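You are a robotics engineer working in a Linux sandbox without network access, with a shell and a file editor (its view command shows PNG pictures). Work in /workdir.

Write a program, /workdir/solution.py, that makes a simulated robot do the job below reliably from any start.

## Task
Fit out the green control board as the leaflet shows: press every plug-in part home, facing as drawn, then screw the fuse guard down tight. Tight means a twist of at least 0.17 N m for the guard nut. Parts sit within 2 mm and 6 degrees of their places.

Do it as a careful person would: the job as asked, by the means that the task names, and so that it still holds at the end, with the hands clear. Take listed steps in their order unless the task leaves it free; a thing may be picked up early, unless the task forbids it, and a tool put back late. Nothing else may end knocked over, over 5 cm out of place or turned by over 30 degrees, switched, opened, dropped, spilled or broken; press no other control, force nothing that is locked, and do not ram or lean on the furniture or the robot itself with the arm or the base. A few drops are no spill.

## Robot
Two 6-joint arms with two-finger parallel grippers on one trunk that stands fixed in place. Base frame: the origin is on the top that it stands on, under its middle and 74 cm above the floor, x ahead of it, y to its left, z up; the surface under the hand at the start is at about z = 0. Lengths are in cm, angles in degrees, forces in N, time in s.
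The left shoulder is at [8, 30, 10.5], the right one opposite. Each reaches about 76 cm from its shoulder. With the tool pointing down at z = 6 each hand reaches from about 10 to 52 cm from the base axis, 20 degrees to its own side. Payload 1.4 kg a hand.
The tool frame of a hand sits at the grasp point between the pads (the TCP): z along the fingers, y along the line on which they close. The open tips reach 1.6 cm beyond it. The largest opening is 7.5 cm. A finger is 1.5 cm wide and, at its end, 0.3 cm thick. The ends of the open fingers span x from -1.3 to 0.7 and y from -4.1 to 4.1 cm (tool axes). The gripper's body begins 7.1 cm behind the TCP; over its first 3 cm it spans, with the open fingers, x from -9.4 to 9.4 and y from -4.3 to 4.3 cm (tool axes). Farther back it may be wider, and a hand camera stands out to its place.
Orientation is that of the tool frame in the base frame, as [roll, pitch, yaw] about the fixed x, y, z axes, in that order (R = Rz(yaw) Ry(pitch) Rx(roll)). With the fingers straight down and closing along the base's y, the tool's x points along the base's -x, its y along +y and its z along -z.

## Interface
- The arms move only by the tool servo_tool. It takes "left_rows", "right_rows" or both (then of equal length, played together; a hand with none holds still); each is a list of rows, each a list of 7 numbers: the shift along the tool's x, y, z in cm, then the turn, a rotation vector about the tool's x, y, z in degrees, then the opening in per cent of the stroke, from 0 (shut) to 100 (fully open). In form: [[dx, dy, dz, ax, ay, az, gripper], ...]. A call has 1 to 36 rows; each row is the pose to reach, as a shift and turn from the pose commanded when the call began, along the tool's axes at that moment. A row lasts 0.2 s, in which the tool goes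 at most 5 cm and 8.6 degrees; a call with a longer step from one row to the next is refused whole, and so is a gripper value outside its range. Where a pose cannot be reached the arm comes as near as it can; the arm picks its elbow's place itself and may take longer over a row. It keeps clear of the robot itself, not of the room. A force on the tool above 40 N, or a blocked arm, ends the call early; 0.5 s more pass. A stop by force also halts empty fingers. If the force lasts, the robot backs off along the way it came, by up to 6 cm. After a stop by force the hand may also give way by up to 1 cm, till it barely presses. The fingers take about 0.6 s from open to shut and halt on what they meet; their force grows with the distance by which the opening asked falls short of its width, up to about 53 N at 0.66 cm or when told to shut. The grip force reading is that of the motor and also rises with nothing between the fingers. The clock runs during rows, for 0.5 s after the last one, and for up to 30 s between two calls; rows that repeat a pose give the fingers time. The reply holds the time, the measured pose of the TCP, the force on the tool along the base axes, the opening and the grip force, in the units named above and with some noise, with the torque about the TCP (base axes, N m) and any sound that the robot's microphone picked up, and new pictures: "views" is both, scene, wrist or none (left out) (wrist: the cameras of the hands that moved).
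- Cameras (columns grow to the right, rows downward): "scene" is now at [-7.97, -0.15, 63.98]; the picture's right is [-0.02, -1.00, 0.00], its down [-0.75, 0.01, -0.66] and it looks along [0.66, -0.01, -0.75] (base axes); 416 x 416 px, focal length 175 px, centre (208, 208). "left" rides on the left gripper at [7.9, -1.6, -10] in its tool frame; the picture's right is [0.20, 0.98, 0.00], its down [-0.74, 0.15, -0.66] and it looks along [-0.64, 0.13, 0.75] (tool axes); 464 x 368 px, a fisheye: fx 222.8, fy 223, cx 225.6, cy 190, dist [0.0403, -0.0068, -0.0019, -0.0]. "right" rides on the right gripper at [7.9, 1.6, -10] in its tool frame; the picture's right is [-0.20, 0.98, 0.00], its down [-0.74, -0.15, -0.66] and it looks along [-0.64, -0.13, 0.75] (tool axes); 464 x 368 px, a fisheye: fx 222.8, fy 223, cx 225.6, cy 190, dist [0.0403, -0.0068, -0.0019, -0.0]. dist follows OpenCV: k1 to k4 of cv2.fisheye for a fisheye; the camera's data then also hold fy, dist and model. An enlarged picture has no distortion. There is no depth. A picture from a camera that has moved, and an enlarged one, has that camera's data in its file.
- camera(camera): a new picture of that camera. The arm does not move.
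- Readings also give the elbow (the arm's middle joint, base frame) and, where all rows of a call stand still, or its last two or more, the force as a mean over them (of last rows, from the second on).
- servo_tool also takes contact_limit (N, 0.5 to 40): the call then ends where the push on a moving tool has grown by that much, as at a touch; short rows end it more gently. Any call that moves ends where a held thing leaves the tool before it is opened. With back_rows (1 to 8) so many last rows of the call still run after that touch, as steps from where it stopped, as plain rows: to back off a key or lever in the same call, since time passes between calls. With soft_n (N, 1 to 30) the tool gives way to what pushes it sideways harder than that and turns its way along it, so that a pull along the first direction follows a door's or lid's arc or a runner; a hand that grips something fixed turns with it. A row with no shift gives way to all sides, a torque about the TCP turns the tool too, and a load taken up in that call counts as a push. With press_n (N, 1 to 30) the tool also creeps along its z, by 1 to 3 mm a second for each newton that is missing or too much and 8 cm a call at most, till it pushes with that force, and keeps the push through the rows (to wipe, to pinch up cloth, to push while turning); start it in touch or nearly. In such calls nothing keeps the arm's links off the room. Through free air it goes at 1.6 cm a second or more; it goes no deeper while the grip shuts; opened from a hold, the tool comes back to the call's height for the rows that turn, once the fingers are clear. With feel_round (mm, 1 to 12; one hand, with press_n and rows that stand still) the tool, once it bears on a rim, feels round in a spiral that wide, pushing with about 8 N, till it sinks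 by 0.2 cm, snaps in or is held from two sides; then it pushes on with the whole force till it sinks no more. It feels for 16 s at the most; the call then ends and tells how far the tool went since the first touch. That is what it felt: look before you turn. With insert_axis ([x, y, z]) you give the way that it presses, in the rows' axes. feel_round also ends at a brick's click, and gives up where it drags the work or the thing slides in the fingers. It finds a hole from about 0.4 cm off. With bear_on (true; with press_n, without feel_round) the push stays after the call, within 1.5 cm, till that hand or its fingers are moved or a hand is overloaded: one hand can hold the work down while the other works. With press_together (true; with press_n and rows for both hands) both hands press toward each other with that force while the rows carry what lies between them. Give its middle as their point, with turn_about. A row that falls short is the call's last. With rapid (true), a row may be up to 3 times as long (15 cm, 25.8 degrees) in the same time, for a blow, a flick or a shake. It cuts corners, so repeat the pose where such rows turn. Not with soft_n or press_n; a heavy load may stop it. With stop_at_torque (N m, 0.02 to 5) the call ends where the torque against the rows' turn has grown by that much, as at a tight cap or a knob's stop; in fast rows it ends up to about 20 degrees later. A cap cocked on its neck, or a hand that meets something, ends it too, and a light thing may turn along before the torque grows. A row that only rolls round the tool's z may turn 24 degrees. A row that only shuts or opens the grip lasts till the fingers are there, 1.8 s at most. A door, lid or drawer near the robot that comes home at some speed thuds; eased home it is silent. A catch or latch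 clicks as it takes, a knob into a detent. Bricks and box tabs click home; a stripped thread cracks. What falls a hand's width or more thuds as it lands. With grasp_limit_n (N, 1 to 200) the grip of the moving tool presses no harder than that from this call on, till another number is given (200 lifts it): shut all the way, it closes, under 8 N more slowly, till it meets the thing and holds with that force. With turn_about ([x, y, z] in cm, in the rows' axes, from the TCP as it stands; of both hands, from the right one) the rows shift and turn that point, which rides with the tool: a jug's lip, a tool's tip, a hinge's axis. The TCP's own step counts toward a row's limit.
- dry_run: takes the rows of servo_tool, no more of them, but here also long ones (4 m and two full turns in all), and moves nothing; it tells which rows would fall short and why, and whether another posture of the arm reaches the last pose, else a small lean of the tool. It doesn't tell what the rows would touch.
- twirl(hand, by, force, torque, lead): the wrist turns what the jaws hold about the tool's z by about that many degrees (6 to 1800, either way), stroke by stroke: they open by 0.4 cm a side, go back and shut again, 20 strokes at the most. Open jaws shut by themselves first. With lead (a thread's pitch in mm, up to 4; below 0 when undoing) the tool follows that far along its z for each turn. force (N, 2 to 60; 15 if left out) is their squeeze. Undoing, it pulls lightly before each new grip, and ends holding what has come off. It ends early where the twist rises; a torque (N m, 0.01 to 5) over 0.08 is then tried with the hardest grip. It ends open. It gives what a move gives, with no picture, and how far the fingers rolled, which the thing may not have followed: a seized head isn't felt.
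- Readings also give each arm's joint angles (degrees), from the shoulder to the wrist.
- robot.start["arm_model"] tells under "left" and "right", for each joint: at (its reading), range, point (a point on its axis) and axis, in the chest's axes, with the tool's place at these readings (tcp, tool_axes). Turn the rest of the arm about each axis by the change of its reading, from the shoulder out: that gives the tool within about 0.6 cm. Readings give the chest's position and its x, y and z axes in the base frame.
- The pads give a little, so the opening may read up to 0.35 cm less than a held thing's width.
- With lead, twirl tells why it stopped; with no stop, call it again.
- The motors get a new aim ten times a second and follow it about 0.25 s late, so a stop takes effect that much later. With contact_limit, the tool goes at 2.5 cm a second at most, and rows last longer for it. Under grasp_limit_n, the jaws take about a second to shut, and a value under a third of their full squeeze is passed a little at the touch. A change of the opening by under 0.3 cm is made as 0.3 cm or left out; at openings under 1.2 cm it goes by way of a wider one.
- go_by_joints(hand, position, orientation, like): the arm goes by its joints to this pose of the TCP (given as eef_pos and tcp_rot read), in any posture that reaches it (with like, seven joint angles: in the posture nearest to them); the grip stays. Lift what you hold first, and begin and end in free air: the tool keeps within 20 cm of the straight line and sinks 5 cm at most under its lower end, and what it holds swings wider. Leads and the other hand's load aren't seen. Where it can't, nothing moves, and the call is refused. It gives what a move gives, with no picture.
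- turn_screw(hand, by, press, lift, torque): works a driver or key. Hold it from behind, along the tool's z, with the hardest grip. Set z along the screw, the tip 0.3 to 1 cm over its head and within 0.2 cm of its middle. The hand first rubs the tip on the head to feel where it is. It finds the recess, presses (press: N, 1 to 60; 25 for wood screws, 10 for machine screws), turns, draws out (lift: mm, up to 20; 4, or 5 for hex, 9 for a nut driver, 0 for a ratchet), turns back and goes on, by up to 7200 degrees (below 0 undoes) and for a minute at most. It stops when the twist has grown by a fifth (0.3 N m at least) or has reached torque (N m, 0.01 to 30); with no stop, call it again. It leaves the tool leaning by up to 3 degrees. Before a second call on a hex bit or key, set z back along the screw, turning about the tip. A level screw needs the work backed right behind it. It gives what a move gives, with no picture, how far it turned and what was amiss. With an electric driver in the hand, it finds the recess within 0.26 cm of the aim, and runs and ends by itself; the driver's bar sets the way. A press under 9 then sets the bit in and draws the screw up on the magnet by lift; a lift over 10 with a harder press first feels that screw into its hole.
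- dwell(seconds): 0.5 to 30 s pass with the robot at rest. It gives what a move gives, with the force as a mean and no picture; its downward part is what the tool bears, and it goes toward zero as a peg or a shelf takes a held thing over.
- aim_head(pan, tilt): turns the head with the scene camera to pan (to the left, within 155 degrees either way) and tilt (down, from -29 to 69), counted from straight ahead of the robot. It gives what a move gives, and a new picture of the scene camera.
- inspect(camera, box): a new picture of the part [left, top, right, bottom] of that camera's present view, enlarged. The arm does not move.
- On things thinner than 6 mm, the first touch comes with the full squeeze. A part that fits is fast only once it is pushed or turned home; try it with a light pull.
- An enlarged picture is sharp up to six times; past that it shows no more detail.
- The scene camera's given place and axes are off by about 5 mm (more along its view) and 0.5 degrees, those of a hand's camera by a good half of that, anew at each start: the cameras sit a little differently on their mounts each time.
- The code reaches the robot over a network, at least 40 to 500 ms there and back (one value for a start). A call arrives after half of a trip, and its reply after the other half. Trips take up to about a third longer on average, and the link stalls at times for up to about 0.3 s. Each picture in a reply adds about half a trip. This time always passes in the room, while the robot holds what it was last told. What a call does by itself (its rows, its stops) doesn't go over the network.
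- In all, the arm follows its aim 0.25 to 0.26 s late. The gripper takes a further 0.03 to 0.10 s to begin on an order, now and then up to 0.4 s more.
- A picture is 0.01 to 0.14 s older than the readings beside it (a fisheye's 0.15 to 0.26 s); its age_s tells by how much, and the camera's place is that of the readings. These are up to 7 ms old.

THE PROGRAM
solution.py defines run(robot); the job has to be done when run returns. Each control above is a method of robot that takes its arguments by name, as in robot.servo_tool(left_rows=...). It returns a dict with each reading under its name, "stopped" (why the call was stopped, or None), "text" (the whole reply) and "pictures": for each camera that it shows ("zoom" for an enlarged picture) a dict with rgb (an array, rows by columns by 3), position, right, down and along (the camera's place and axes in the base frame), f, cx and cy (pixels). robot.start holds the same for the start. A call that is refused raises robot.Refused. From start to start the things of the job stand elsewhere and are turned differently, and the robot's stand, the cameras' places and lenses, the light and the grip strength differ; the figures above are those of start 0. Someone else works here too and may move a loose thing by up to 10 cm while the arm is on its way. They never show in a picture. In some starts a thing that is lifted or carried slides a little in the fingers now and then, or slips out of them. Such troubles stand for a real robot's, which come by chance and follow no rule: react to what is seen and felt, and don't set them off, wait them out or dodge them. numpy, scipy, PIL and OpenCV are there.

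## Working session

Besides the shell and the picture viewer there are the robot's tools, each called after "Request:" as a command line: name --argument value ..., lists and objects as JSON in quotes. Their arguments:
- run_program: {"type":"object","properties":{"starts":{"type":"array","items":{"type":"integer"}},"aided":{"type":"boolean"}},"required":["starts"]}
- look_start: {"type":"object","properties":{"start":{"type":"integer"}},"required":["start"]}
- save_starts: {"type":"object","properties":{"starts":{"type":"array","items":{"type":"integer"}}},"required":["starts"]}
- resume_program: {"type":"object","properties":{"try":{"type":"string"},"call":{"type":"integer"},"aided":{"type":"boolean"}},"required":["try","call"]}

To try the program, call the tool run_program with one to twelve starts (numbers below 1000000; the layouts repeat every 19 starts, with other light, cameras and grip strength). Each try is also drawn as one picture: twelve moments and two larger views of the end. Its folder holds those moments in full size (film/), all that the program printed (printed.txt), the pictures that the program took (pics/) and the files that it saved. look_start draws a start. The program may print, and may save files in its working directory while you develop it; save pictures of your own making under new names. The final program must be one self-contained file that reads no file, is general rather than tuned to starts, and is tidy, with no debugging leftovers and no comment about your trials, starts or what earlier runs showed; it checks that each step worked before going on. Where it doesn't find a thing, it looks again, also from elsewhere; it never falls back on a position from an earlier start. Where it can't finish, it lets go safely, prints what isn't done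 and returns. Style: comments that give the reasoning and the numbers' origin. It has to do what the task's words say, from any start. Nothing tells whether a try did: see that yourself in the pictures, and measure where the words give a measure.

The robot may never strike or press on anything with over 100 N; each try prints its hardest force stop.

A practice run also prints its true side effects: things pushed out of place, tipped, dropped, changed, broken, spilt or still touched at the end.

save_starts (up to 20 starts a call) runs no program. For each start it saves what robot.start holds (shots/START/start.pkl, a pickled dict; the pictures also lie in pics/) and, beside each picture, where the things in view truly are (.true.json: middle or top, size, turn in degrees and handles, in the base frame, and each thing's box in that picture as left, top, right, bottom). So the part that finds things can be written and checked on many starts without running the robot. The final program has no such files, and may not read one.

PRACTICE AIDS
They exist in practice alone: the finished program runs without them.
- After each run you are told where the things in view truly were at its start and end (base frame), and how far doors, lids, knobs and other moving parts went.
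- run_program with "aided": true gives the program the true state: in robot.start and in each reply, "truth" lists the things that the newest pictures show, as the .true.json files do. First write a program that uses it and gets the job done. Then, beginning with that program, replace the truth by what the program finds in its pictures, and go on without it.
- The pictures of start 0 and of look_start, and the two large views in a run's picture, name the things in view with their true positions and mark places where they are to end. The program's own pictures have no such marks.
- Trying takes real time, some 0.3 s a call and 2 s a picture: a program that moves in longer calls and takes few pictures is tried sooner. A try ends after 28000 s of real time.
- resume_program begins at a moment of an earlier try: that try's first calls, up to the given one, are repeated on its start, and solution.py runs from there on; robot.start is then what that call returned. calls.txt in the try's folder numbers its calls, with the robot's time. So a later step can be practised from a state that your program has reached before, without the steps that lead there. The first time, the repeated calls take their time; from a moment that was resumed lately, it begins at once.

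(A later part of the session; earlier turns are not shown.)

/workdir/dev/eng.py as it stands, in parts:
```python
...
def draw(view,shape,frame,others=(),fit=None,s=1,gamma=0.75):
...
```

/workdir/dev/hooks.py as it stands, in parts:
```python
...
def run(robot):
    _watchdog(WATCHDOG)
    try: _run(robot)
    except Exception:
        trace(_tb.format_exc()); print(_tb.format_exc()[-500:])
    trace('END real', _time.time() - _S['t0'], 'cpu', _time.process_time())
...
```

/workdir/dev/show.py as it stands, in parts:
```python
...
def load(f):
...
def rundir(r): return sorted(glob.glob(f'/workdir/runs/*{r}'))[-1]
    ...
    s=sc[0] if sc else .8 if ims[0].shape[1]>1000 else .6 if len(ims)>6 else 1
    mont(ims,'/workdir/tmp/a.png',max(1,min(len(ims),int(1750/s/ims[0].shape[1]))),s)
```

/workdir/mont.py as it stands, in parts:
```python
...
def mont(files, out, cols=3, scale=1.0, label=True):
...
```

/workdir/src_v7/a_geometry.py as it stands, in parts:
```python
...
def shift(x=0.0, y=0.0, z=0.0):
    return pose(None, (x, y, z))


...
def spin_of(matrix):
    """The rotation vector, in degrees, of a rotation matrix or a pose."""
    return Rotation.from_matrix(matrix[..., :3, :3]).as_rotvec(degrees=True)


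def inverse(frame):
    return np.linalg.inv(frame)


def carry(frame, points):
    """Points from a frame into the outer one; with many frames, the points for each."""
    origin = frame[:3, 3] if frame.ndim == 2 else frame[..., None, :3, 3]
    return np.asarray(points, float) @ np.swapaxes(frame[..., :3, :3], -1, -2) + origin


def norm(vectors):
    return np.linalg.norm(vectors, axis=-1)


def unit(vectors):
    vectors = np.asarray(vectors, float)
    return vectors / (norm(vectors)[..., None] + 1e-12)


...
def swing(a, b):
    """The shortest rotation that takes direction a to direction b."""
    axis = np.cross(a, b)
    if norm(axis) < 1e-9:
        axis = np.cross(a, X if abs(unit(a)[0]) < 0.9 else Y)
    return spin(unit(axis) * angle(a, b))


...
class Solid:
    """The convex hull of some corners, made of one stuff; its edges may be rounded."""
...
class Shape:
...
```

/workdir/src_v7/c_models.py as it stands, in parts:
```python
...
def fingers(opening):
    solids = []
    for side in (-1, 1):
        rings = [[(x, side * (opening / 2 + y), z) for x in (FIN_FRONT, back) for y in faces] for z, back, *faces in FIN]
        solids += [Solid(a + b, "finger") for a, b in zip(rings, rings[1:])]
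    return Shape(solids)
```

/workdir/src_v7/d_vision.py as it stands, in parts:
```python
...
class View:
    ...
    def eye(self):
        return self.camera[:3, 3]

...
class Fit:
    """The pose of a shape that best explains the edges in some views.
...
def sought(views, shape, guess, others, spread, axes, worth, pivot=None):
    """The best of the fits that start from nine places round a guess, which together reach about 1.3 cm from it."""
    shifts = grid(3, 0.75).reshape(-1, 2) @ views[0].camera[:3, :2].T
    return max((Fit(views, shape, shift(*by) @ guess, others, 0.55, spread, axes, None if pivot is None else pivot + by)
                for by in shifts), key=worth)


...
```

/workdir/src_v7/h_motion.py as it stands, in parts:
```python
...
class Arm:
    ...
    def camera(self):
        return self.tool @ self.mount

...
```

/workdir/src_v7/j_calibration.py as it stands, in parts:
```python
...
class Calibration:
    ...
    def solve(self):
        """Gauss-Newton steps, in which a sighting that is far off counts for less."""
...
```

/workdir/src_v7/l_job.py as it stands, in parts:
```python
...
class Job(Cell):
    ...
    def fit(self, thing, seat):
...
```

```bash
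cd /workdir/dev; cat > ho.py <<'EOF'
"""hand-over data sets"""
from show import *
def cases(run):
    D=rundir(run); F=sorted(glob.glob(D+'/d/*')); mounts={}; out=[]
    for i,f in enumerate(F):
        if '_follow_' in f or '_examine_' in f:
            raw=pickle.load(open(f,'rb')); p=raw['views'][0]['p']
            if '_follow_' in f and 'tool' in p and len(raw['views'])==1: mounts[p['hand']]=inverse(p['tool'])@raw['views'][0]['camera']
        if f.endswith('_offered.pkl') and F[i+1].endswith('_taker.pkl'):
            a,b,c=load(f),load(F[i+1]),load(F[i+2]); view,back=a['views'][0],b['views'][0]
            g=back.picture; t=view.picture; mount=mounts[g['hand']]
            grasp=inverse(a['frame'])@back.camera@inverse(mount)
            back.camera=g['tool']@mount
            out.append(dict(id=run[-3:]+':'+os.path.basename(f)[1:4],view=view,back=back,grasp=grasp,shape=c['shape'],name=c['name'],gtool=g['tool'],ttool=t['tool'],gw=g['width'],tw=t['width'],old=c['frame'],first=a['frame']))
    return out
def both_of(c):
    return Shape(c['shape'].solids+[Solid(carry(c['grasp'],s.corners),s.stuff) for s in fingers(round(c['gw']*20)/20).solids])
EOF
cat > h1.py <<'EOF'
from ho import *
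C=[c for r in sys.argv[1:] for c in cases(r)]
ims=[]
for c in C:
    t0=time.time()
    view,back=c['view'],c['back']; both=both_of(c); load_=c['gtool']@inverse(c['grasp']); own=(fingers(round(c['tw']*20)/20),c['ttool'])
    place=carry(c['gtool'],Z); tips=carry(c['ttool'],Z); cam=back.camera.copy()
    e=np.zeros(3); log=[]
    for rnd in range(3):
        N,b=0.003*np.eye(3),np.zeros(3)
        for k,(v,shape,frame,oth,piv,s) in enumerate([(view,both,load_,own,place,1),(back,*own,(both,load_),tips,-1)]):
            axes=swing(Z,piv+s*e-v.eye); sp=(.7,.7,.02,1.5,1.5,1.5); g=shift(*s*e)@frame
            oth=(oth[0],oth[1]) 
            if rnd==0: fit=sought([v],shape,g,[oth],sp,axes,lambda f:f.count,piv+s*e)
            else: fit=Fit([v],shape,g,[oth],.4 if rnd==1 else .25,sp,axes,piv+s*e)
            P=axes[:,:2]@axes[:,:2].T; N=N+P; b=b+P@(s*(fit.pivot-piv)); log.append((fit,v,shape,oth,piv,s,P))
        e=np.linalg.solve(N,b)
        res=[norm(P@(s*(f.pivot-piv)-e)) for f,v,sh,o,piv,s,P in log[-2:]]
        print(c['id'],rnd,'e',e.round(2),'sup %.2f %.2f'%(log[-2][0].support,log[-1][0].support),'res %.2f'%res[0],'rot',spin_of(log[-2][0].frame@inverse(load_)).round(1),-spin_of(log[-1][0].frame@inverse(own[1])).round(1), 'old',(carry(c['old'],c['shape'].middle)-carry(load_,c['shape'].middle)).round(2) if rnd==2 else '', 'ang %.0f t %.1f'%(np.degrees(np.arccos(unit(place-view.eye)@unit(tips-back.eye))),time.time()-t0) if rnd==2 else '') if rnd!=1 else 0
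    for f,v,sh,o,*_ in log[-2:]:
        im=draw(v,sh,f.frame,[o]); cv2.putText(im,c['id'],(3,18),0,.7,(255,255,0),2); ims.append(im)
mont(ims,'/workdir/tmp/a.png',6,.62)
EOF
python h1.py 024_start109 024_start108
```

```text
109:040 0 e [0.62 0.11 0.3 ] sup 0.60 0.82 res 0.06 rot [1.5 0.3 0.4] [ 0.7  0.2 -1.1] old  
109:040 2 e [0.59 0.07 0.3 ] sup 0.63 0.83 res 0.08 rot [ 1.1  0.1 -0.2] [ 0.5  0.3 -1.2] old [0.37 0.06 0.01] ang 84 t 0.7
109:043 0 e [0.42 0.16 0.05] sup 0.58 0.83 res 0.00 rot [1.  0.6 0.7] [ 1.2 -1.4  0. ] old  
109:043 2 e [0.36 0.12 0.05] sup 0.63 0.81 res 0.02 rot [0.7 0.2 0.1] [ 0.3 -0.2 -0. ] old [ 1.63 -0.25 -0.78] ang 77 t 0.8
109:047 0 e [0.23 0.3  0.08] sup 0.62 0.78 res 0.01 rot [1.1 0.2 0.9] [ 0.2 -0.8  1.6] old  
109:047 2 e [0.2  0.27 0.09] sup 0.64 0.77 res 0.02 rot [0.9 0.2 0.5] [ 0.  -0.7  1.5] old [ 0.46  0.14 -0.44] ang 83 t 0.8
109:050 0 e [ 0.36  0.04 -0.23] sup 0.57 0.76 res 0.05 rot [2.  0.1 2.6] [ 0.9 -0.8  0.2] old  
109:050 2 e [0.38 0.18 0.04] sup 0.64 0.77 res 0.02 rot [0.9 0.2 0.2] [0.3 0.1 0.2] old [ 1.58 -0.15 -0.72] ang 79 t 0.7
108:040 0 e [0.03 0.32 0.04] sup 0.64 0.81 res 0.03 rot [ 0.2 -1.4 -0.4] [-0.4 -0.5 -0.6] old  
108:040 2 e [0.   0.31 0.04] sup 0.65 0.81 res 0.02 rot [ 0.1 -0.8 -0.3] [-0.4 -0.2 -0.8] old [-0.02  0.02 -0.13] ang 77 t 0.7
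108:043 0 e [-0.06  0.29  0.08] sup 0.60 0.76 res 0.03 rot [-0.1 -0.7 -0.4] [-0.4  0.2 -0.8] old  
108:043 2 e [-0.06  0.27  0.09] sup 0.60 0.78 res 0.02 rot [-0.2 -0.6 -0.3] [-0.3 -0.2 -0.9] old [-0.01 -0.   -0.09] ang 69 t 0.7
108:047 0 e [-0.18  0.33 -0.04] sup 0.57 0.76 res 0.09 rot [ 0.  -1.  -0.7] [-0.1  0.6 -1.2] old  
108:047 2 e [-0.19  0.31 -0.06] sup 0.62 0.77 res 0.08 rot [ 0.2 -0.6 -0.5] [-0.2  0.7 -1.2] old [-0.11 -0.01 -0.24] ang 78 t 0.7
108:050 0 e [-0.06  0.24 -0.06] sup 0.45 0.76 res 0.00 rot [-3.4  0.5 -0.9] [-0.4 -0.3 -0.5] old  
108:050 2 e [-0.08  0.28  0.  ] sup 0.60 0.74 res 0.01 rot [-0.4 -0.1 -0.3] [ 0.2 -0.4 -0.2] old [ 0.19  0.62 -0.81] ang 70 t 0.7
```

View /workdir/tmp/a.png

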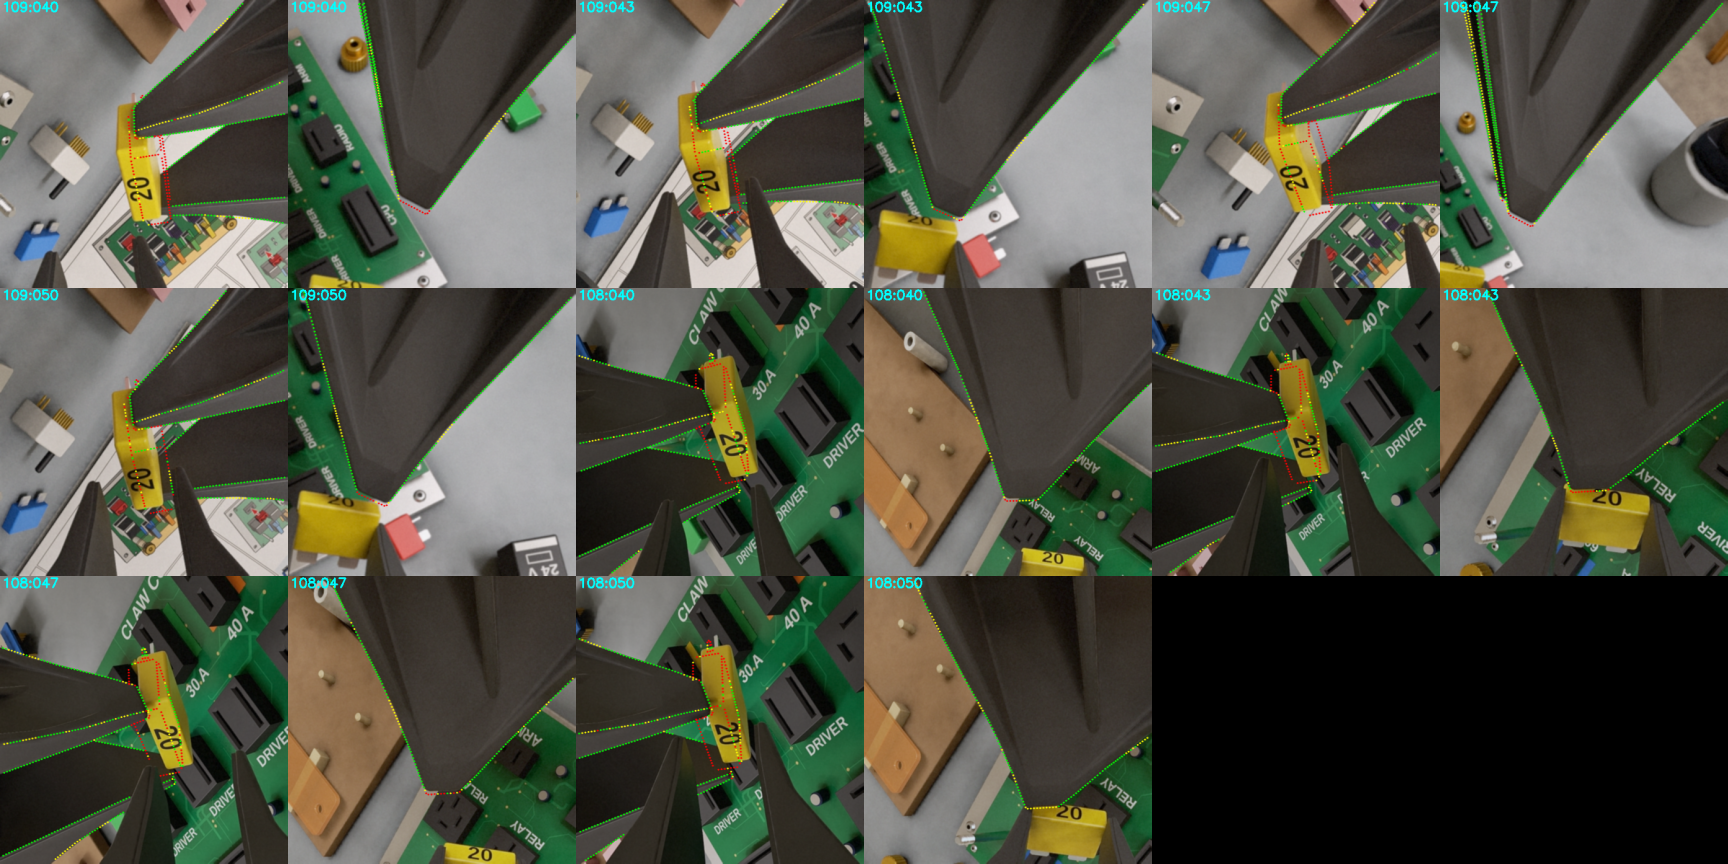

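```bash
cd /workdir/dev; cat >> h1.py <<'EOF'
mont(ims[2:4]+ims[10:12],'/workdir/tmp/b.png',2,1.7)
EOF
python h1.py 024_start109 024_start108 >/dev/null; cat ../src/c_models.py | sed -n 1,100p; cat ../src/j_calibration.py
```

```text
# ----------------------------------------------------------------------------------------------
# The things of the job, as measured in close pictures. Each part's frame has the board's axes when
# it faces as the leaflet draws it (x to the right, y away, z up) and its origin on its underside.
# ----------------------------------------------------------------------------------------------

PINS = (-0.82, 0)
TURNS = [spin(a * Z) for a in range(15, 360, 15)]


def fuse(colour):
    blades = [box("steel", (0.08, 0.8), PINS, (0, y)) for y in (-0.82, 0.82)]
    return Shape([box(colour, (0.9, 2.9), (0, 2.11), radius=0.12), *blades], [spin(180 * Z)])


def plug():
    def ring(a):
        return [(r * np.cos(a), y, 1.79 + r * np.sin(a))
                for r, y in [0.73, 0] + 0.23 * np.array([(np.cos(b), np.sin(b)) for b in np.arange(6) * np.pi / 3])]
    loop = [Solid(ring(a) + ring(a + np.pi / 4), "red") for a in np.arange(4) * np.pi / 4]
    return Shape([box("red", (2.6, 1.4), (0, 1.77), radius=0.14), *loop,
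                  box("steel", (0.08, 0.64), PINS, (-0.6, 0)), box("steel", (0.64, 0.08), PINS, (0.6, 0))])


def guard():
    arc = [0.5 * np.array([np.cos(a), np.sin(a)]) + (9.5, 1.6) for a in np.arange(4) * np.pi / 6]
    plate = Solid([(i * x, j * y, z) for x, y in arc for i in (-1, 1) for j in (-1, 1) for z in (0, 0.4)], "amber")
    return Shape([plate, *[rod("hole", 0.76, (-0.01, 0.41), (x, 0), 12) for x, _ in STUDS]], [spin(180 * Z)])


STUDS = [(-8.72, 5.0), (8.72, 5.0)]
PCB_TOP, SOCKET_TOP, STUD_TOP = 1.44, 2.4, 6.0
PARTS = {
    **{f"{colour} fuse": fuse(colour) for colour in ("yellow", "green", "orange", "blue")},
    "driver": Shape([box("black", (1.82, 2.11), (0, 0.38)), box("purple", (2.0, 2.6), (0.38, 0.55)),
                     box("purple", (1.6, 1.7), (0.55, 1.83), (0, 0.25)),
                     box("white", (1.47, 0.48), (0.55, 0.71), (0, -0.98), 0.05),
                     *[box("pins", (0.08, 1.9), PINS, (x, 0)) for x in (-0.76, 0.76)]]),
    "relay": Shape([box("black", (2.8, 2.8), (0, 2.5), radius=0.12), box("white", (2.46, 0.5), (2.5, 2.51), (0, -1)),
                    box("print", (2.0, 1.4), (2.5, 2.51), (0, 0.25)), box("brass", (0.64, 0.08), PINS, (0, 0.82)),
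                    *[box("brass", (0.08, 0.64), PINS, at) for at in ((0, -0.85), (-0.85, 0), (0.85, 0))]]),
    "arming plug": plug(),
    "radio": Shape([box("white", (3.4, 2.2), (0, 1.5), radius=0.14), rod("black", 0.43, (1.5, 2.94), (1.24, 0.68), 12),
                    box("pins", (2.0, 0.08), PINS, (0, 0.5)), box("pins", (0.55, 0.08), PINS, (-0.8, -0.6))]),
    "processor": Shape([box("black", (4.35, 1.85), (0, 0.69)), box("blue", (5.57, 2.2), (0.69, 0.86)),
                        box("steel", (2.0, 1.6), (0.86, 1.19), (1.2, 0), 0.04),
                        box("black", (0.8, 0.8), (0.86, 0.96), (-0.7, 0)),
                        box("steel", (1.25, 1.08), (0.86, 1.42), (-2.26, 0), 0.1),
                        *[box("pins", (4.0, 0.08), PINS, (0, y)) for y in (-0.76, 0.76)]]),
    "standoff": Shape([rod("white", 1.3, (0, 3.4)), rod("hole", 0.64, (-0.01, 3.41), sides=12)],
                      TURNS + [r @ spin(180 * X) for r in (np.eye(3), *TURNS)]),
    "guard": guard(),
    "nut": Shape([rod("brass", 2.25, (0.5, 1.5), sides=20), rod("brass", 1.3, (0, 0.5)),
                  rod("hole", 0.66, (-0.01, 1.51), sides=12)], TURNS),
}

# The sockets in the order of the leaflet's steps: part, place on the board, size.
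SOCKETS = [("yellow fuse", (-5.4, 5), (1.4, 3.3)), ("green fuse", (-1.8, 5), (1.4, 3.3)),
           ("orange fuse", (1.8, 5), (1.4, 3.3)), ("blue fuse", (5.4, 5), (1.4, 3.3)),
           *[("driver", (x, -0.2), (2.2, 2.6)) for x in (-8.8, -4.6, -0.4)],
           *[("relay", (x, -0.2), (3.0, 3.0)) for x in (4.0, 8.8)],
           ("arming plug", (7.6, -5.4), (2.8, 1.6)), ("radio", (0.8, -5.4), (3.4, 2.2)),
           ("processor", (-6.6, -5.4), (4.8, 2.2))]
# Then the standoffs stand on the board, the guard on them and the nuts on the guard.
STEPS = ([(name, shift(*at, SOCKET_TOP)) for name, at, _ in SOCKETS]
         + [("standoff", shift(*at, PCB_TOP)) for at in STUDS] + [("guard", shift(0, STUDS[0][1], PCB_TOP + 3.4))]
         + [("nut", shift(*at, PCB_TOP + 3.8)) for at in STUDS])

FIXTURES = {
    "board": Shape([box("steel", (26, 17.2), (0, 0.6), radius=0.1), box("pcb", (22, 16.4), (PCB_TOP - 0.16, PCB_TOP)),
                    *[box("black", size, (PCB_TOP, SOCKET_TOP), at) for _, at, size in SOCKETS],
                    *[box(name.split()[0], (2.62, 2.82), (PCB_TOP, PCB_TOP + 0.01), at) for name, at, _ in SOCKETS[:4]],
                    # A stud's shank mirrors the board; only its thread shows an outline.
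                    *[rod("print", 0.6, (PCB_TOP, 5), at, 8) for at in STUDS],
                    *[rod("steel", 0.6, (5, STUD_TOP), at, 12) for at in STUDS],
                    *[rod("print", 0.54, (PCB_TOP, 2.14), at, 6)
                      for at in ((-2.2, -4), (-2.2, -6.6), (4.4, -4.6), (4.4, -6.2))]]),
    "rack": Shape([box("wood", (19.6, 22.4), (0, 1.1)),
                   *[box("pink", np.add(size, 0.45), (1.1, 2.1), at) for (_, _, size), at in zip(SOCKETS, [
                       (-6.7, 8.55), (-2.23, 8.55), (2.23, 8.55), (6.7, 8.55), (-6.08, 2.85), (0, 2.85), (6.08, 2.85),
                       (-6.28, -2.85), (0, -2.85), (6.28, -2.85), (4.55, -8.55), (-4.55, -8.55)])]]),
    "tray": Shape([box("wood", (21, 15), (0, 1.1)), *[box("cream", (1, 6), (1.1, 2.1), (x, 3.7)) for x in (-5.6, 5.6)],
                   *[rod("cream", 0.55, (1.1, 2.3), (x, -3.9), 8) for x in (-7.3, -2.3)]]),
}

# A finger's sections, from pictures by the other hand: z, its back edge in x, and its inner and
# outer face beyond half the opening. Its front edge is straight.
FIN = np.array([(1.58, -0.53, 0.03, 0.30), (0.9, -1.17, 0.03, 0.44), (-0.2, -2.16, 0.05, 0.60),
                (-2.2, -3.97, 0.18, 1.15), (-3.7, -5.37, 0.27, 1.83), (-5.2, -9.3, 0.34, 2.38), (-6.4, -9.6, 0.4, 2.46)])
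FIN_FRONT, TIP, STROKE = 0.53, 1.58, 7.5


@lru_cache(None)
def fingers(opening):
    solids = []
    for side in (-1, 1):
        rings = [[(x, side * (opening / 2 + y), z) for x in (FIN_FRONT, back) for y in faces] for z, back, *faces in FIN]
        solids += [Solid(a + b, "finger") for a, b in zip(rings, rings[1:])]
    return Shape(solids)


# ----------------------------------------------------------------------------------------------
# Calibration
# ----------------------------------------------------------------------------------------------

class Calibration:
    """Each joint reads up to 4 degrees off, and each camera sits a few millimetres off its given place.

    Pictures of the board from many postures, and of the fingers, tell both, and where the board is.
    """

    # The usual value of each unknown and how far off that it may be, from comparing many calibrations.
    # The board lies flat, so only its x, y and yaw are unknown.
    BOARD = [(0, 3)] * 3
    ARM = [(0.1, 0.5), (0.1, 0.5), (0, 0.5), (1.8, 1.8), (0, 1.6), (0, 2.6),  # the joints' offsets
           (0, 0.01), (1.3, 1), (0, 0.8), (1.2, 2.5), (0.5, 2), (0, 0.01),  # their flex for each metre of lever
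           (0.16, 0.1), (0.06, 0.1), (0.06, 0.1), (0.12, 0.15), (0.11, 0.15), (0.13, 0.3),  # their gears' play
           (0, 0.3), (0, 0.3), (-0.1, 0.35), (0, 0.3), (0, 0.3), (0, 0.3),  # the camera's shift and turn
           (0, 0.2), (0, 0.2), (0.1, 0.2), (0.1, 0.35), (-0.9, 0.45), (0, 0.01)]  # those of the whole arm

    def __init__(self, arms, board):
        self.sightings, self.board, self.first_guess = {arm: [] for arm in arms}, board, board.frame
        self.usual, self.spread = np.transpose(self.BOARD + self.ARM * len(arms))
        self.values = self.usual

    def add(self, arm, fit):
        """A fit, just made, of the board or of the hand's own fingers."""
        floor = np.diag([0.04] * 3 + [0.12] * 3) ** 2
        weights = np.linalg.inv(np.linalg.cholesky(4 * fit.covariance + floor))
        seen = inverse(fit.views[0].camera) @ fit.frame
        self.sightings[arm].append((fit.shape is self.board.shape, arm.read, levers(arm.read), arm.pull,
                                    seen, fit.frame, fit.pivot, weights))

    def count(self, arm):
        return sum(of_board for of_board, *_ in self.sightings[arm])

    def unpack(self, values):
        arms = {}
        for arm, own in zip(self.sightings, values[3:].reshape(len(self.sightings), -1)):
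            offsets, flex, play, mount, whole = own.reshape(-1, 6)
            # At the start the hand is about where it is read, whatever the joints' offsets.
            read, true = tool_at(BASES[arm.name], np.array([arm.home, arm.home + offsets]))[:, :3, 3]
            base = turned_about(shift(*read - true + whole[:3]) @ BASES[arm.name], spin(whole[3:]), read)
            arms[arm] = base, arm.given_mount @ pose(spin(mount[3:]), mount[:3]), offsets, flex, play
        return shift(*values[:2]) @ self.first_guess @ turn(values[2] * Z), arms

    def misses(self, values):
        board, arms = self.unpack(values)
        misses = [(values - self.usual) / self.spread]
        for arm, (base, mount, offsets, flex, play) in arms.items():
            if self.sightings[arm]:
                of_board, read, lever, pull, seen, frame, pivot, weights = map(np.array, zip(*self.sightings[arm]))
                tool = tool_at(base, read + offsets + flex * lever - play * pull)
                thing = np.where(of_board[:, None, None], board, tool)
                error = frame @ inverse(thing) @ tool @ mount @ seen @ inverse(frame)
                error = np.c_[carry(error, pivot[:, None])[:, 0] - pivot, spin_of(error)]
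                misses.append((weights @ error[..., None]).ravel())
        return np.concatenate(misses)

    def solve(self):
        """Gauss-Newton steps, in which a sighting that is far off counts for less."""
        for _ in range(3):
            misses = self.misses(self.values)
            slopes = np.array([self.misses(self.values + 1e-3 * d) - misses for d in np.eye(len(self.values))]) / 1e-3
            weighted = slopes / np.hypot(1, misses / 2.5)
            self.values = self.values - np.linalg.solve(weighted @ slopes.T, weighted @ misses)
        self.board.frame, arms = self.unpack(self.values)
        for arm, errors in arms.items():
            arm.base, arm.mount, arm.offsets, arm.flex, arm.gear_play = errors
        trace("calibration", np.sqrt((self.misses(self.values)[len(self.values):] ** 2).mean()), self.values[:3], *self.values[3:].reshape(-1, 6).round(1))
```

View /workdir/tmp/b.png

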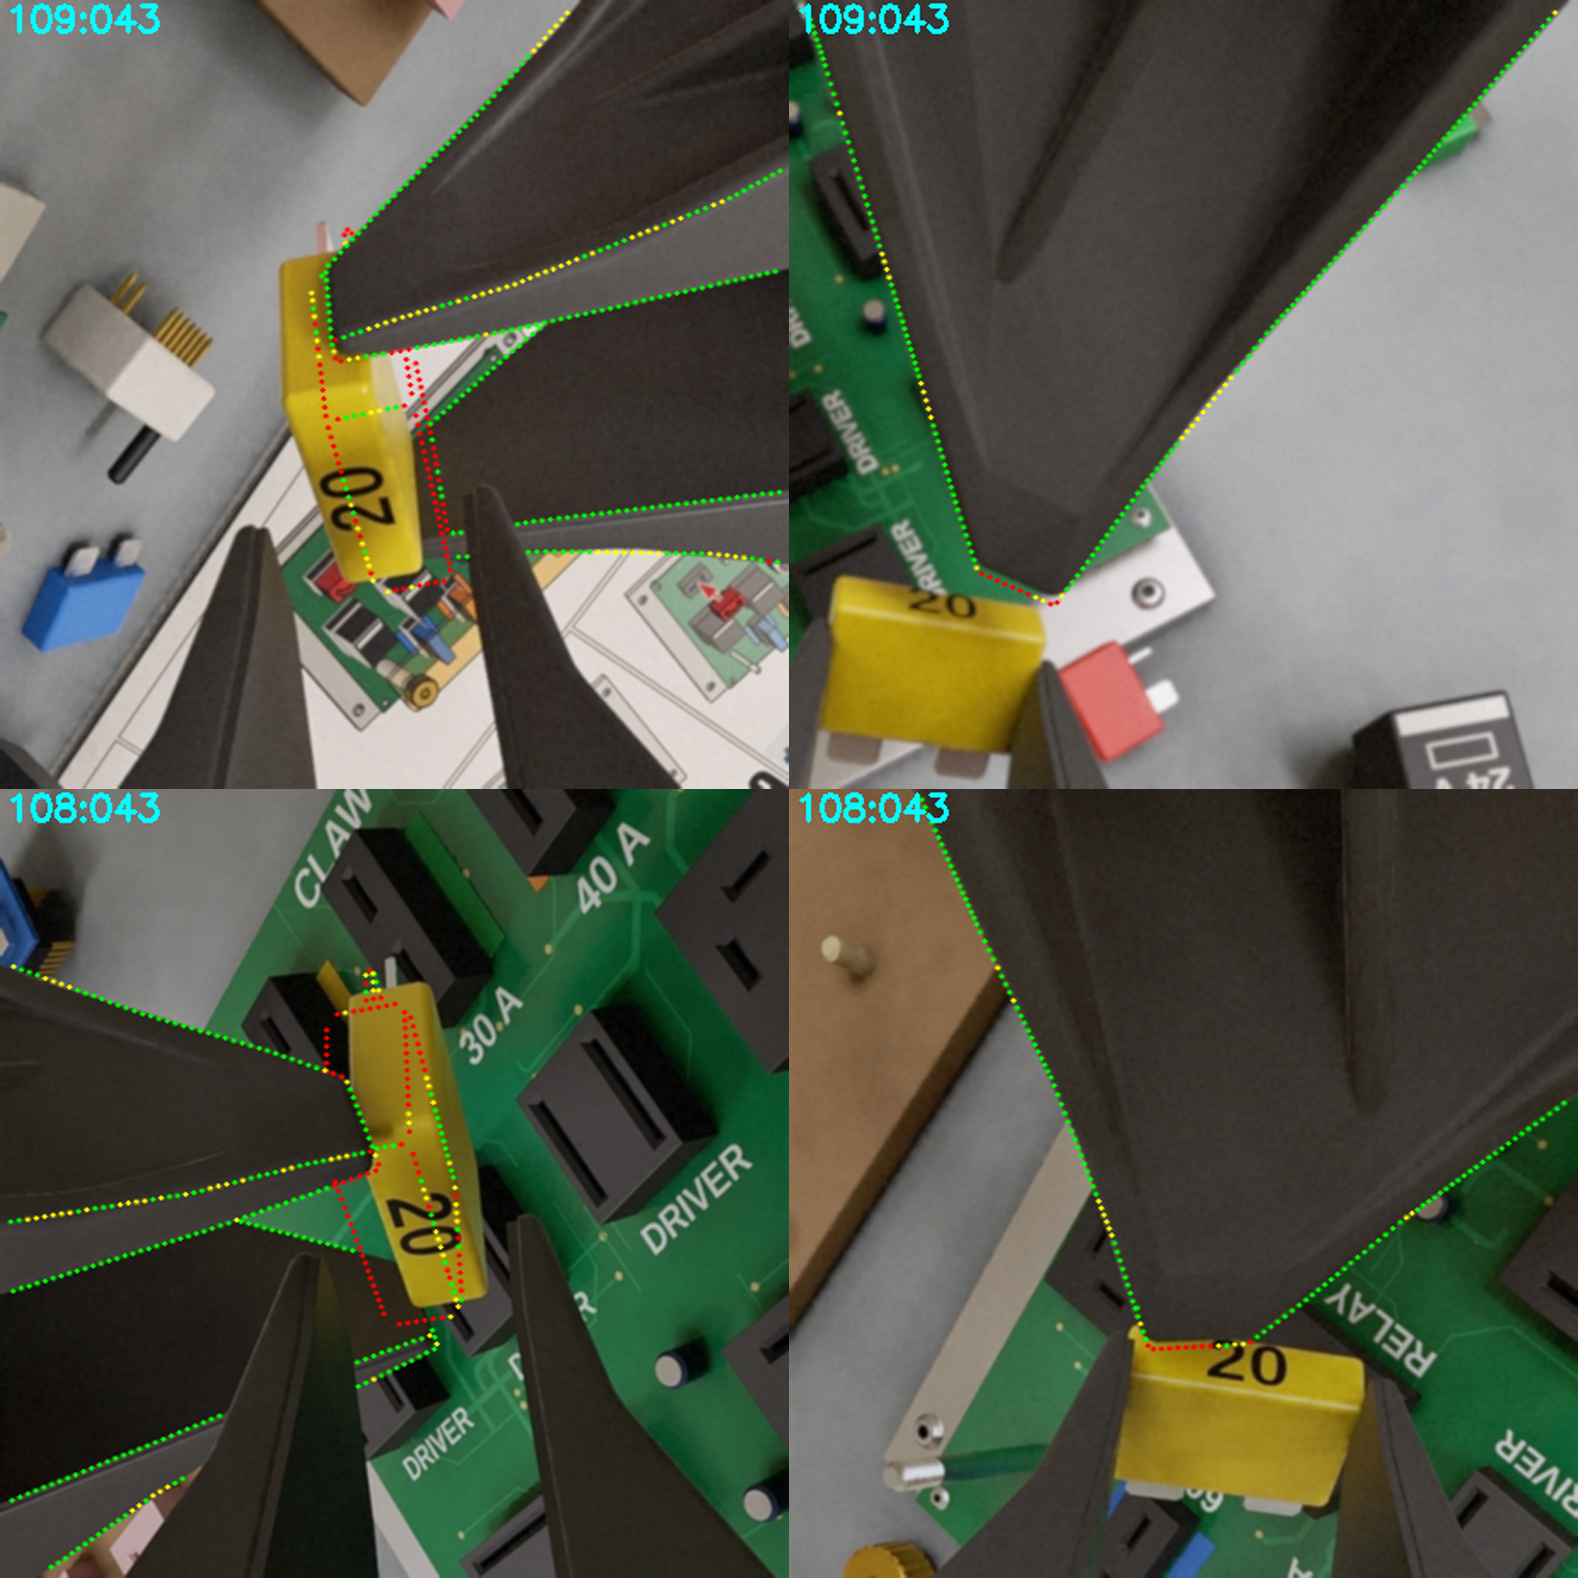

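```bash
cd /workdir/dev; ls ../runs | tail -40 | tr '\n' ' '; ls ../runs/0{15,16,17,18,19,2}*/d 2>/dev/null | grep examine | sed 's/^[0-9]*_//' | sort | uniq -c; cat > h2.py <<'EOF'
from show import *
import collections
R=collections.defaultdict(list)
for f in sorted(glob.glob('/workdir/runs/0[12]*/d/*_examine_*')):
    try: d=load(f)
    except Exception as e: continue
    if d['name']=='guard' or len(d['views'])<2 or d['support']<.6: continue
    sh=d['shape']; fits=[Fit([v],sh,fr,d['others'],.15,(3,3,3,5,5,5)) for v,fr in zip(d['views'],d['frames'])]
    # triangulate the middles
    N,b=np.zeros((3,3)),np.zeros(3)
    for v,ft in zip(d['views'],fits):
        r=unit(ft.pivot-v.eye); P=np.eye(3)-np.outer(r,r); N+=P; b+=P@ft.pivot
    x=np.linalg.solve(N,b)
    for v,ft in zip(d['views'],fits): R[d['name'] if 'fuse' not in d['name'] else d['name']].append((100*(norm(ft.pivot-v.eye)/norm(x-v.eye)-1),100*np.sqrt(unit(x-v.eye)@ft.covariance[:3,:3]@unit(x-v.eye))/norm(x-v.eye)))
for k,v in R.items():
    v=np.array(v); print('%-12s n %2d bias%% %.2f sd %.2f claimed %.2f'%(k,len(v),np.median(v[:,0]),v[:,0].std(),v[:,1].mean()), v[:,0].round(1)[:16])
EOF
python h2.py
```

```text
011_start7 011_start8 011_start9 012_start12 012_start13 012_start14 012_start15 012_start16 012_start17 012_start18 013_start0 013_start8 014_start0 014_start12 014_start2 014_start5 015_start0 015_start12 015_start2 015_start8 016_start0 016_start12 016_start2 016_start8 017_start0 017_start19 017_start38 017_start57 018_start21 018_start22 018_start24 018_start27 019_start24 020_start24 022_start24 023_start24 024_start103 024_start108 024_start109 024_start111       4 examine_arming_plug.pkl
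      3 examine_driver.pkl
      3 examine_guard.pkl
     10 examine_nut.pkl
      2 examine_orange_fuse.pkl
     14 examine_processor.pkl
      3 examine_radio.pkl
      1 examine_relay.pkl
      8 examine_standoff.pkl
     28 examine_yellow_fuse.pkl
yellow fuse  n 70 bias% -0.04 sd 1.41 claimed 0.67 [-0.4 -1.2 -0.6 -1.1 -0.3 -0.8 -0.1 -0.   0.   0.2 -0.2 -0.1 -0.1 -0.   0.3  1.6]
radio        n  6 bias% -0.72 sd 0.48 claimed 0.69 [-0.3 -0.6 -0.7 -0.8 -1.7 -1.4]
arming plug  n  8 bias% -1.14 sd 1.39 claimed 0.58 [-0.2 -0.1 -0.3 -0.1 -2.3 -2.  -3.3 -3.5]
processor    n 28 bias% -0.80 sd 1.43 claimed 0.56 [ 0.6  2.7  0.   0.9 -3.6 -2.8 -1.7 -2.9 -1.7 -1.7 -0.3 -0.2 -0.5 -0.1 -1.5 -1.8]
standoff     n  8 bias% -1.03 sd 1.07 claimed 1.18 [-3.2 -2.5 -0.1 -1.  -0.7  0.3 -1.1 -1.2]
nut          n 12 bias% -1.19 sd 1.13 claimed 0.71 [-3.7 -1.4 -1.9 -1.  -0.9 -0.7 -2.6 -1.5  1.3 -0.9 -1.4 -1. ]
driver       n  6 bias% 0.25 sd 1.01 claimed 0.61 [-0.2  0.7 -1.4 -1.3  1.1  0.9]
relay        n  2 bias% 0.99 sd 0.31 claimed 0.52 [0.7 1.3]
orange fuse  n  4 bias% -0.79 sd 1.03 claimed 0.61 [-1.8 -0.4  1.  -1.2]
```

```bash
cd /workdir/dev; cat > h3.py <<'EOF'
from ho import *
C=[c for r in sys.argv[1:] for c in cases(r)]
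ims=[]
for c in C:
    t0=time.time()
    view,back=c['view'],c['back']; load_=c['gtool']@inverse(c['grasp']); own=(fingers(round(c['tw']*20)/20),c['ttool']); giv=(fingers(round(c['gw']*20)/20),c['gtool'])
    place=carry(c['gtool'],Z); tips=carry(c['ttool'],Z); sh=c['shape']
    e=np.zeros(3); log=[]
    for rnd in range(3):
        N,b=0.003*np.eye(3),np.zeros(3)
        for k,(v,shape,frame,oth,piv,s) in enumerate([(view,*giv,own,place,1),(back,*own,giv,tips,-1)]):
            axes=swing(Z,piv+s*e-v.eye); sp=(.7,.7,.02,1.5,1.5,1.5); g=shift(*s*e)@frame
            O=[oth,(sh,shift(*e*(s>0))@load_)]
            if rnd==0: fit=sought([v],shape,g,O,sp,axes,lambda f:f.count,piv+s*e)
            else: fit=Fit([v],shape,g,O,.4 if rnd==1 else .25,sp,axes,piv+s*e)
            P=axes[:,:2]@axes[:,:2].T; N=N+P; b=b+P@(s*(fit.pivot-piv)); log.append((fit,v,shape,oth,piv,s,P))
        e=np.linalg.solve(N,b)
    res=[norm(P@(s*(f.pivot-piv)-e)) for f,v,sh_,o,piv,s,P in log[-2:]]
    ray=unit(carry(load_,sh.middle)-back.eye); axes=swing(Z,ray); start=shift(*e)@load_
    O=[own,(giv[0],shift(*e)@giv[1])]
    fs=[Fit([view],sh,shift(*d*ray)@start,O,.3,(.04,.04,.5,2,2,2),axes) for d in (-.4,0,.4,.8)]
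    f=max(fs,key=lambda f:f.merit)
    print(c['id'],back.picture['hand'],'w %.1f'%c['gw'],'e',e.round(2),'sup %.2f %.2f'%(log[-2][0].support,log[-1][0].support),'res %.2f'%res[0],'ang %.0f'%(np.degrees(np.arccos(unit(place-view.eye)@unit(tips-back.eye)))),'part',((f.pivot-carry(start,sh.middle))@axes).round(2),spin_of(f.frame@inverse(start)).round(1),'sup %.2f'%f.support,'t %.1f'%(time.time()-t0))
    im=draw(view,sh,f.frame,O); cv2.putText(im,c['id'],(3,18),0,.7,(255,255,0),2); ims.append(im)
mont(ims,'/workdir/tmp/a.png',7,.54)
EOF
python h3.py 024_start109 024_start108 024_start103 024_start111; for r in 103 108 109 111; do W=400 ../L 024_start$r 'c[0-9]+ calibration' | tail -1 | cut -c1-400; done
```

```text
109:040 left w 2.8 e [0.56 0.05 0.33] sup 0.81 0.82 res 0.10 ang 84 part [-0.02 -0.06  0.38] [ 1.9 -2.6  1.1] sup 0.77 t 0.9
109:043 left w 2.8 e [0.36 0.12 0.05] sup 0.78 0.81 res 0.02 ang 77 part [-0.    0.    0.36] [ 1.6 -2.5  1.3] sup 0.80 t 0.9
109:047 left w 2.8 e [0.2  0.27 0.09] sup 0.81 0.77 res 0.02 ang 83 part [-0.01 -0.01  0.39] [ 1.8 -3.   1.4] sup 0.79 t 0.9
109:050 left w 2.8 e [0.38 0.18 0.05] sup 0.79 0.77 res 0.02 ang 79 part [-0.01 -0.01  0.37] [ 1.8 -2.8  1.2] sup 0.77 t 0.9
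108:040 left w 2.8 e [-0.    0.31  0.04] sup 0.81 0.81 res 0.02 ang 77 part [ 0.01 -0.06  0.37] [-0.5 -0.4  1.2] sup 0.72 t 0.8
108:043 left w 2.8 e [-0.06  0.28  0.08] sup 0.81 0.79 res 0.02 ang 69 part [-0.   -0.02  0.38] [-0.6  0.2  1.2] sup 0.73 t 0.9
108:047 left w 2.8 e [-0.19  0.31 -0.06] sup 0.77 0.76 res 0.08 ang 78 part [-0.01  0.02  0.41] [-0.8 -0.7  1.1] sup 0.70 t 0.8
108:050 left w 2.8 e [-0.08  0.28  0.  ] sup 0.81 0.74 res 0.01 ang 70 part [-0.   -0.02  0.39] [-0.2  0.4  1.7] sup 0.72 t 0.7
103:038 left w 2.0 e [-0.02  0.02 -0.14] sup 0.79 0.82 res 0.01 ang 83 part [ 0.   -0.04  0.14] [0.8 0.4 0.5] sup 0.71 t 0.9
103:041 left w 2.0 e [-0.18  0.04  0.03] sup 0.72 0.82 res 0.02 ang 68 part [-0.01 -0.06  0.16] [1.  0.2 0.6] sup 0.81 t 0.9
103:046 right w 2.8 e [-0.13 -0.13  0.13] sup 0.58 0.74 res 0.05 ang 133 part [0.   0.   0.33] [-0.1 -0.3  2.3] sup 0.64 t 1.1
103:049 right w 2.8 e [-0.15  0.    0.05] sup 0.49 0.82 res 0.02 ang 126 part [0.03 0.   0.3 ] [-1.6 -0.4  2.1] sup 0.64 t 1.2
103:053 right w 2.8 e [-0.01 -0.33  0.12] sup 0.66 0.84 res 0.03 ang 115 part [0.01 0.02 0.42] [ 0.2 -1.   0.4] sup 0.62 t 1.0
103:056 right w 2.8 e [-0.05 -0.18  0.07] sup 0.56 0.73 res 0.02 ang 108 part [0.02 0.02 0.41] [ 1.2 -1.  -0.1] sup 0.67 t 0.9
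103:096 left w 2.8 e [-0.05  0.2  -0.07] sup 0.83 0.77 res 0.10 ang 79 part [ 0.01 -0.03  0.42] [-0.5 -1.9 -1.1] sup 0.63 t 0.8
103:099 left w 2.8 e [-0.01  0.06 -0.15] sup 0.84 0.75 res 0.01 ang 70 part [ 0.   -0.03  0.35] [-0.3 -0.3  1.2] sup 0.69 t 0.9
111:041 right w 2.8 e [-0.41  0.31 -0.65] sup 0.75 0.86 res 0.07 ang 80 part [ 0.   -0.01  0.5 ] [-1.9 -1.3  0.4] sup 0.55 t 1.0
111:044 right w 2.8 e [-0.33 -0.07 -0.3 ] sup 0.70 0.79 res 0.03 ang 79 part [-0.   -0.01  0.45] [-2.2 -1.9  0.5] sup 0.60 t 1.0
111:049 left w 0.8 e [ 1.33 -0.58  0.39] sup 0.52 0.60 res 0.14 ang 173 part [-0.07  0.04 -0.49] [-2.3 -3.7 -1.2] sup 0.51 t 1.3
111:052 left w 0.8 e [0.39 0.4  0.41] sup 0.59 0.62 res 0.01 ang 172 part [-0.02  0.05 -0.17] [-0.9 -2.8  0.1] sup 0.52 t 1.3
111:056 left w 0.8 e [-0.14  0.37  0.39] sup 0.60 0.82 res 0.13 ang 139 part [-0.03  0.02 -0.12] [-0.5 -1.  -0.4] sup 0.59 t 1.1
111:059 left w 0.8 e [-0.06  0.12  0.12] sup 0.57 0.75 res 0.03 ang 135 part [ 0.04 -0.03 -0.28] [ 2.  -1.6  1.1] sup 0.72 t 1.1
  79 c61 calibration 0.77 [ 0.36 -0.85  0.15] [ 0.4 -0.   0.2  0.9 -1.   1. ] [ 0.   1.5 -0.5  4.6  0.2 -0. ] [0.2 0.  0.1 0.1 0.2 0.3] [ 0.   0.1 -0.  -0.3 -0.3 -0. ] [ 0.  -0.   0.2  0.3 -1.   0. ] [-0.1  0.1 -0.2 -0.7  0.   0.2] [ 0.   1.5 -0.1  1.9  1.4  0. ] [0.2 0.1 0.1 0.3 0.1 0.4] [ 0.2  0.1 -0.9  0.2 -0.4 -0.1] [-0.   0.   0.1 -0.3 -0.8 -0. ]
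  94 c66 calibration 0.67 [1.01 0.36 0.71] [-0.1  0.2  0.2  0.1  1.6 -2.7] [ 0.   1.3  0.1  2.5 -0.2 -0. ] [0.2 0.  0.1 0.2 0.3 0.1] [ 0.1 -0.1  0.3 -0.1  0.1 -0. ] [-0.1 -0.1  0.1 -0.2 -1.1 -0. ] [-0.2 -0.1 -0.1  1.7  0.6  2.3] [ 0.   1.1 -0.2  2.   2.3  0. ] [ 0.1 -0.   0.1  0.1  0.1  0.1] [ 0.1 -0.1 -0.2 -0.1 -0.1  0. ] [ 0.1  0.1  0.1  0.1 -0.8 -0. ]
  80 c61 calibration 0.51 [0.02 0.29 0.61] [ 0.4  0.3  0.2 -0.6 -1.8  3.6] [ 0.   1.2 -0.1  1.1  1.2  0. ] [0.2 0.1 0.  0.  0.1 0. ] [ 0.1  0.3 -0.2  0.   0.  -0.1] [-0.  -0.   0.2  0.3 -1.3  0. ] [-0.3 -0.  -0.3 -1.1  0.7  1.2] [ 0.   1.2 -0.8 -0.1  1.4  0. ] [ 0.2 -0.  -0.   0.1  0.2  0.2] [ 0.  -0.1 -0.9 -0.1 -0.3 -0.1] [ 0.   0.   0.1 -0.3 -0.8 -0. ]
  74 c64 calibration 1.07 [-0.43  0.33  0.1 ] [ 0.1  0.   0.4  0.7  0.  -4.6] [ 0.   0.6  1.7  9.9 -0.9  0. ] [ 0.3 -0.1 -0.4 -0.1  0.6  0.5] [ 0.2  0.3 -0.1  0.1 -0.3  0. ] [-0.  -0.1  0.1  0.  -1.2 -0. ] [-0.2 -0.4 -0.2  2.7  0.1 -1.7] [ 0.   1.  -0.7  2.  -0.7  0. ] [0.1 0.  0.2 0.1 0.5 0.5] [ 0.1  0.2 -0.5 -0.1  0.  -0. ] [ 0.   0.1  0.2  0.4 -0.7 -0. ]
```

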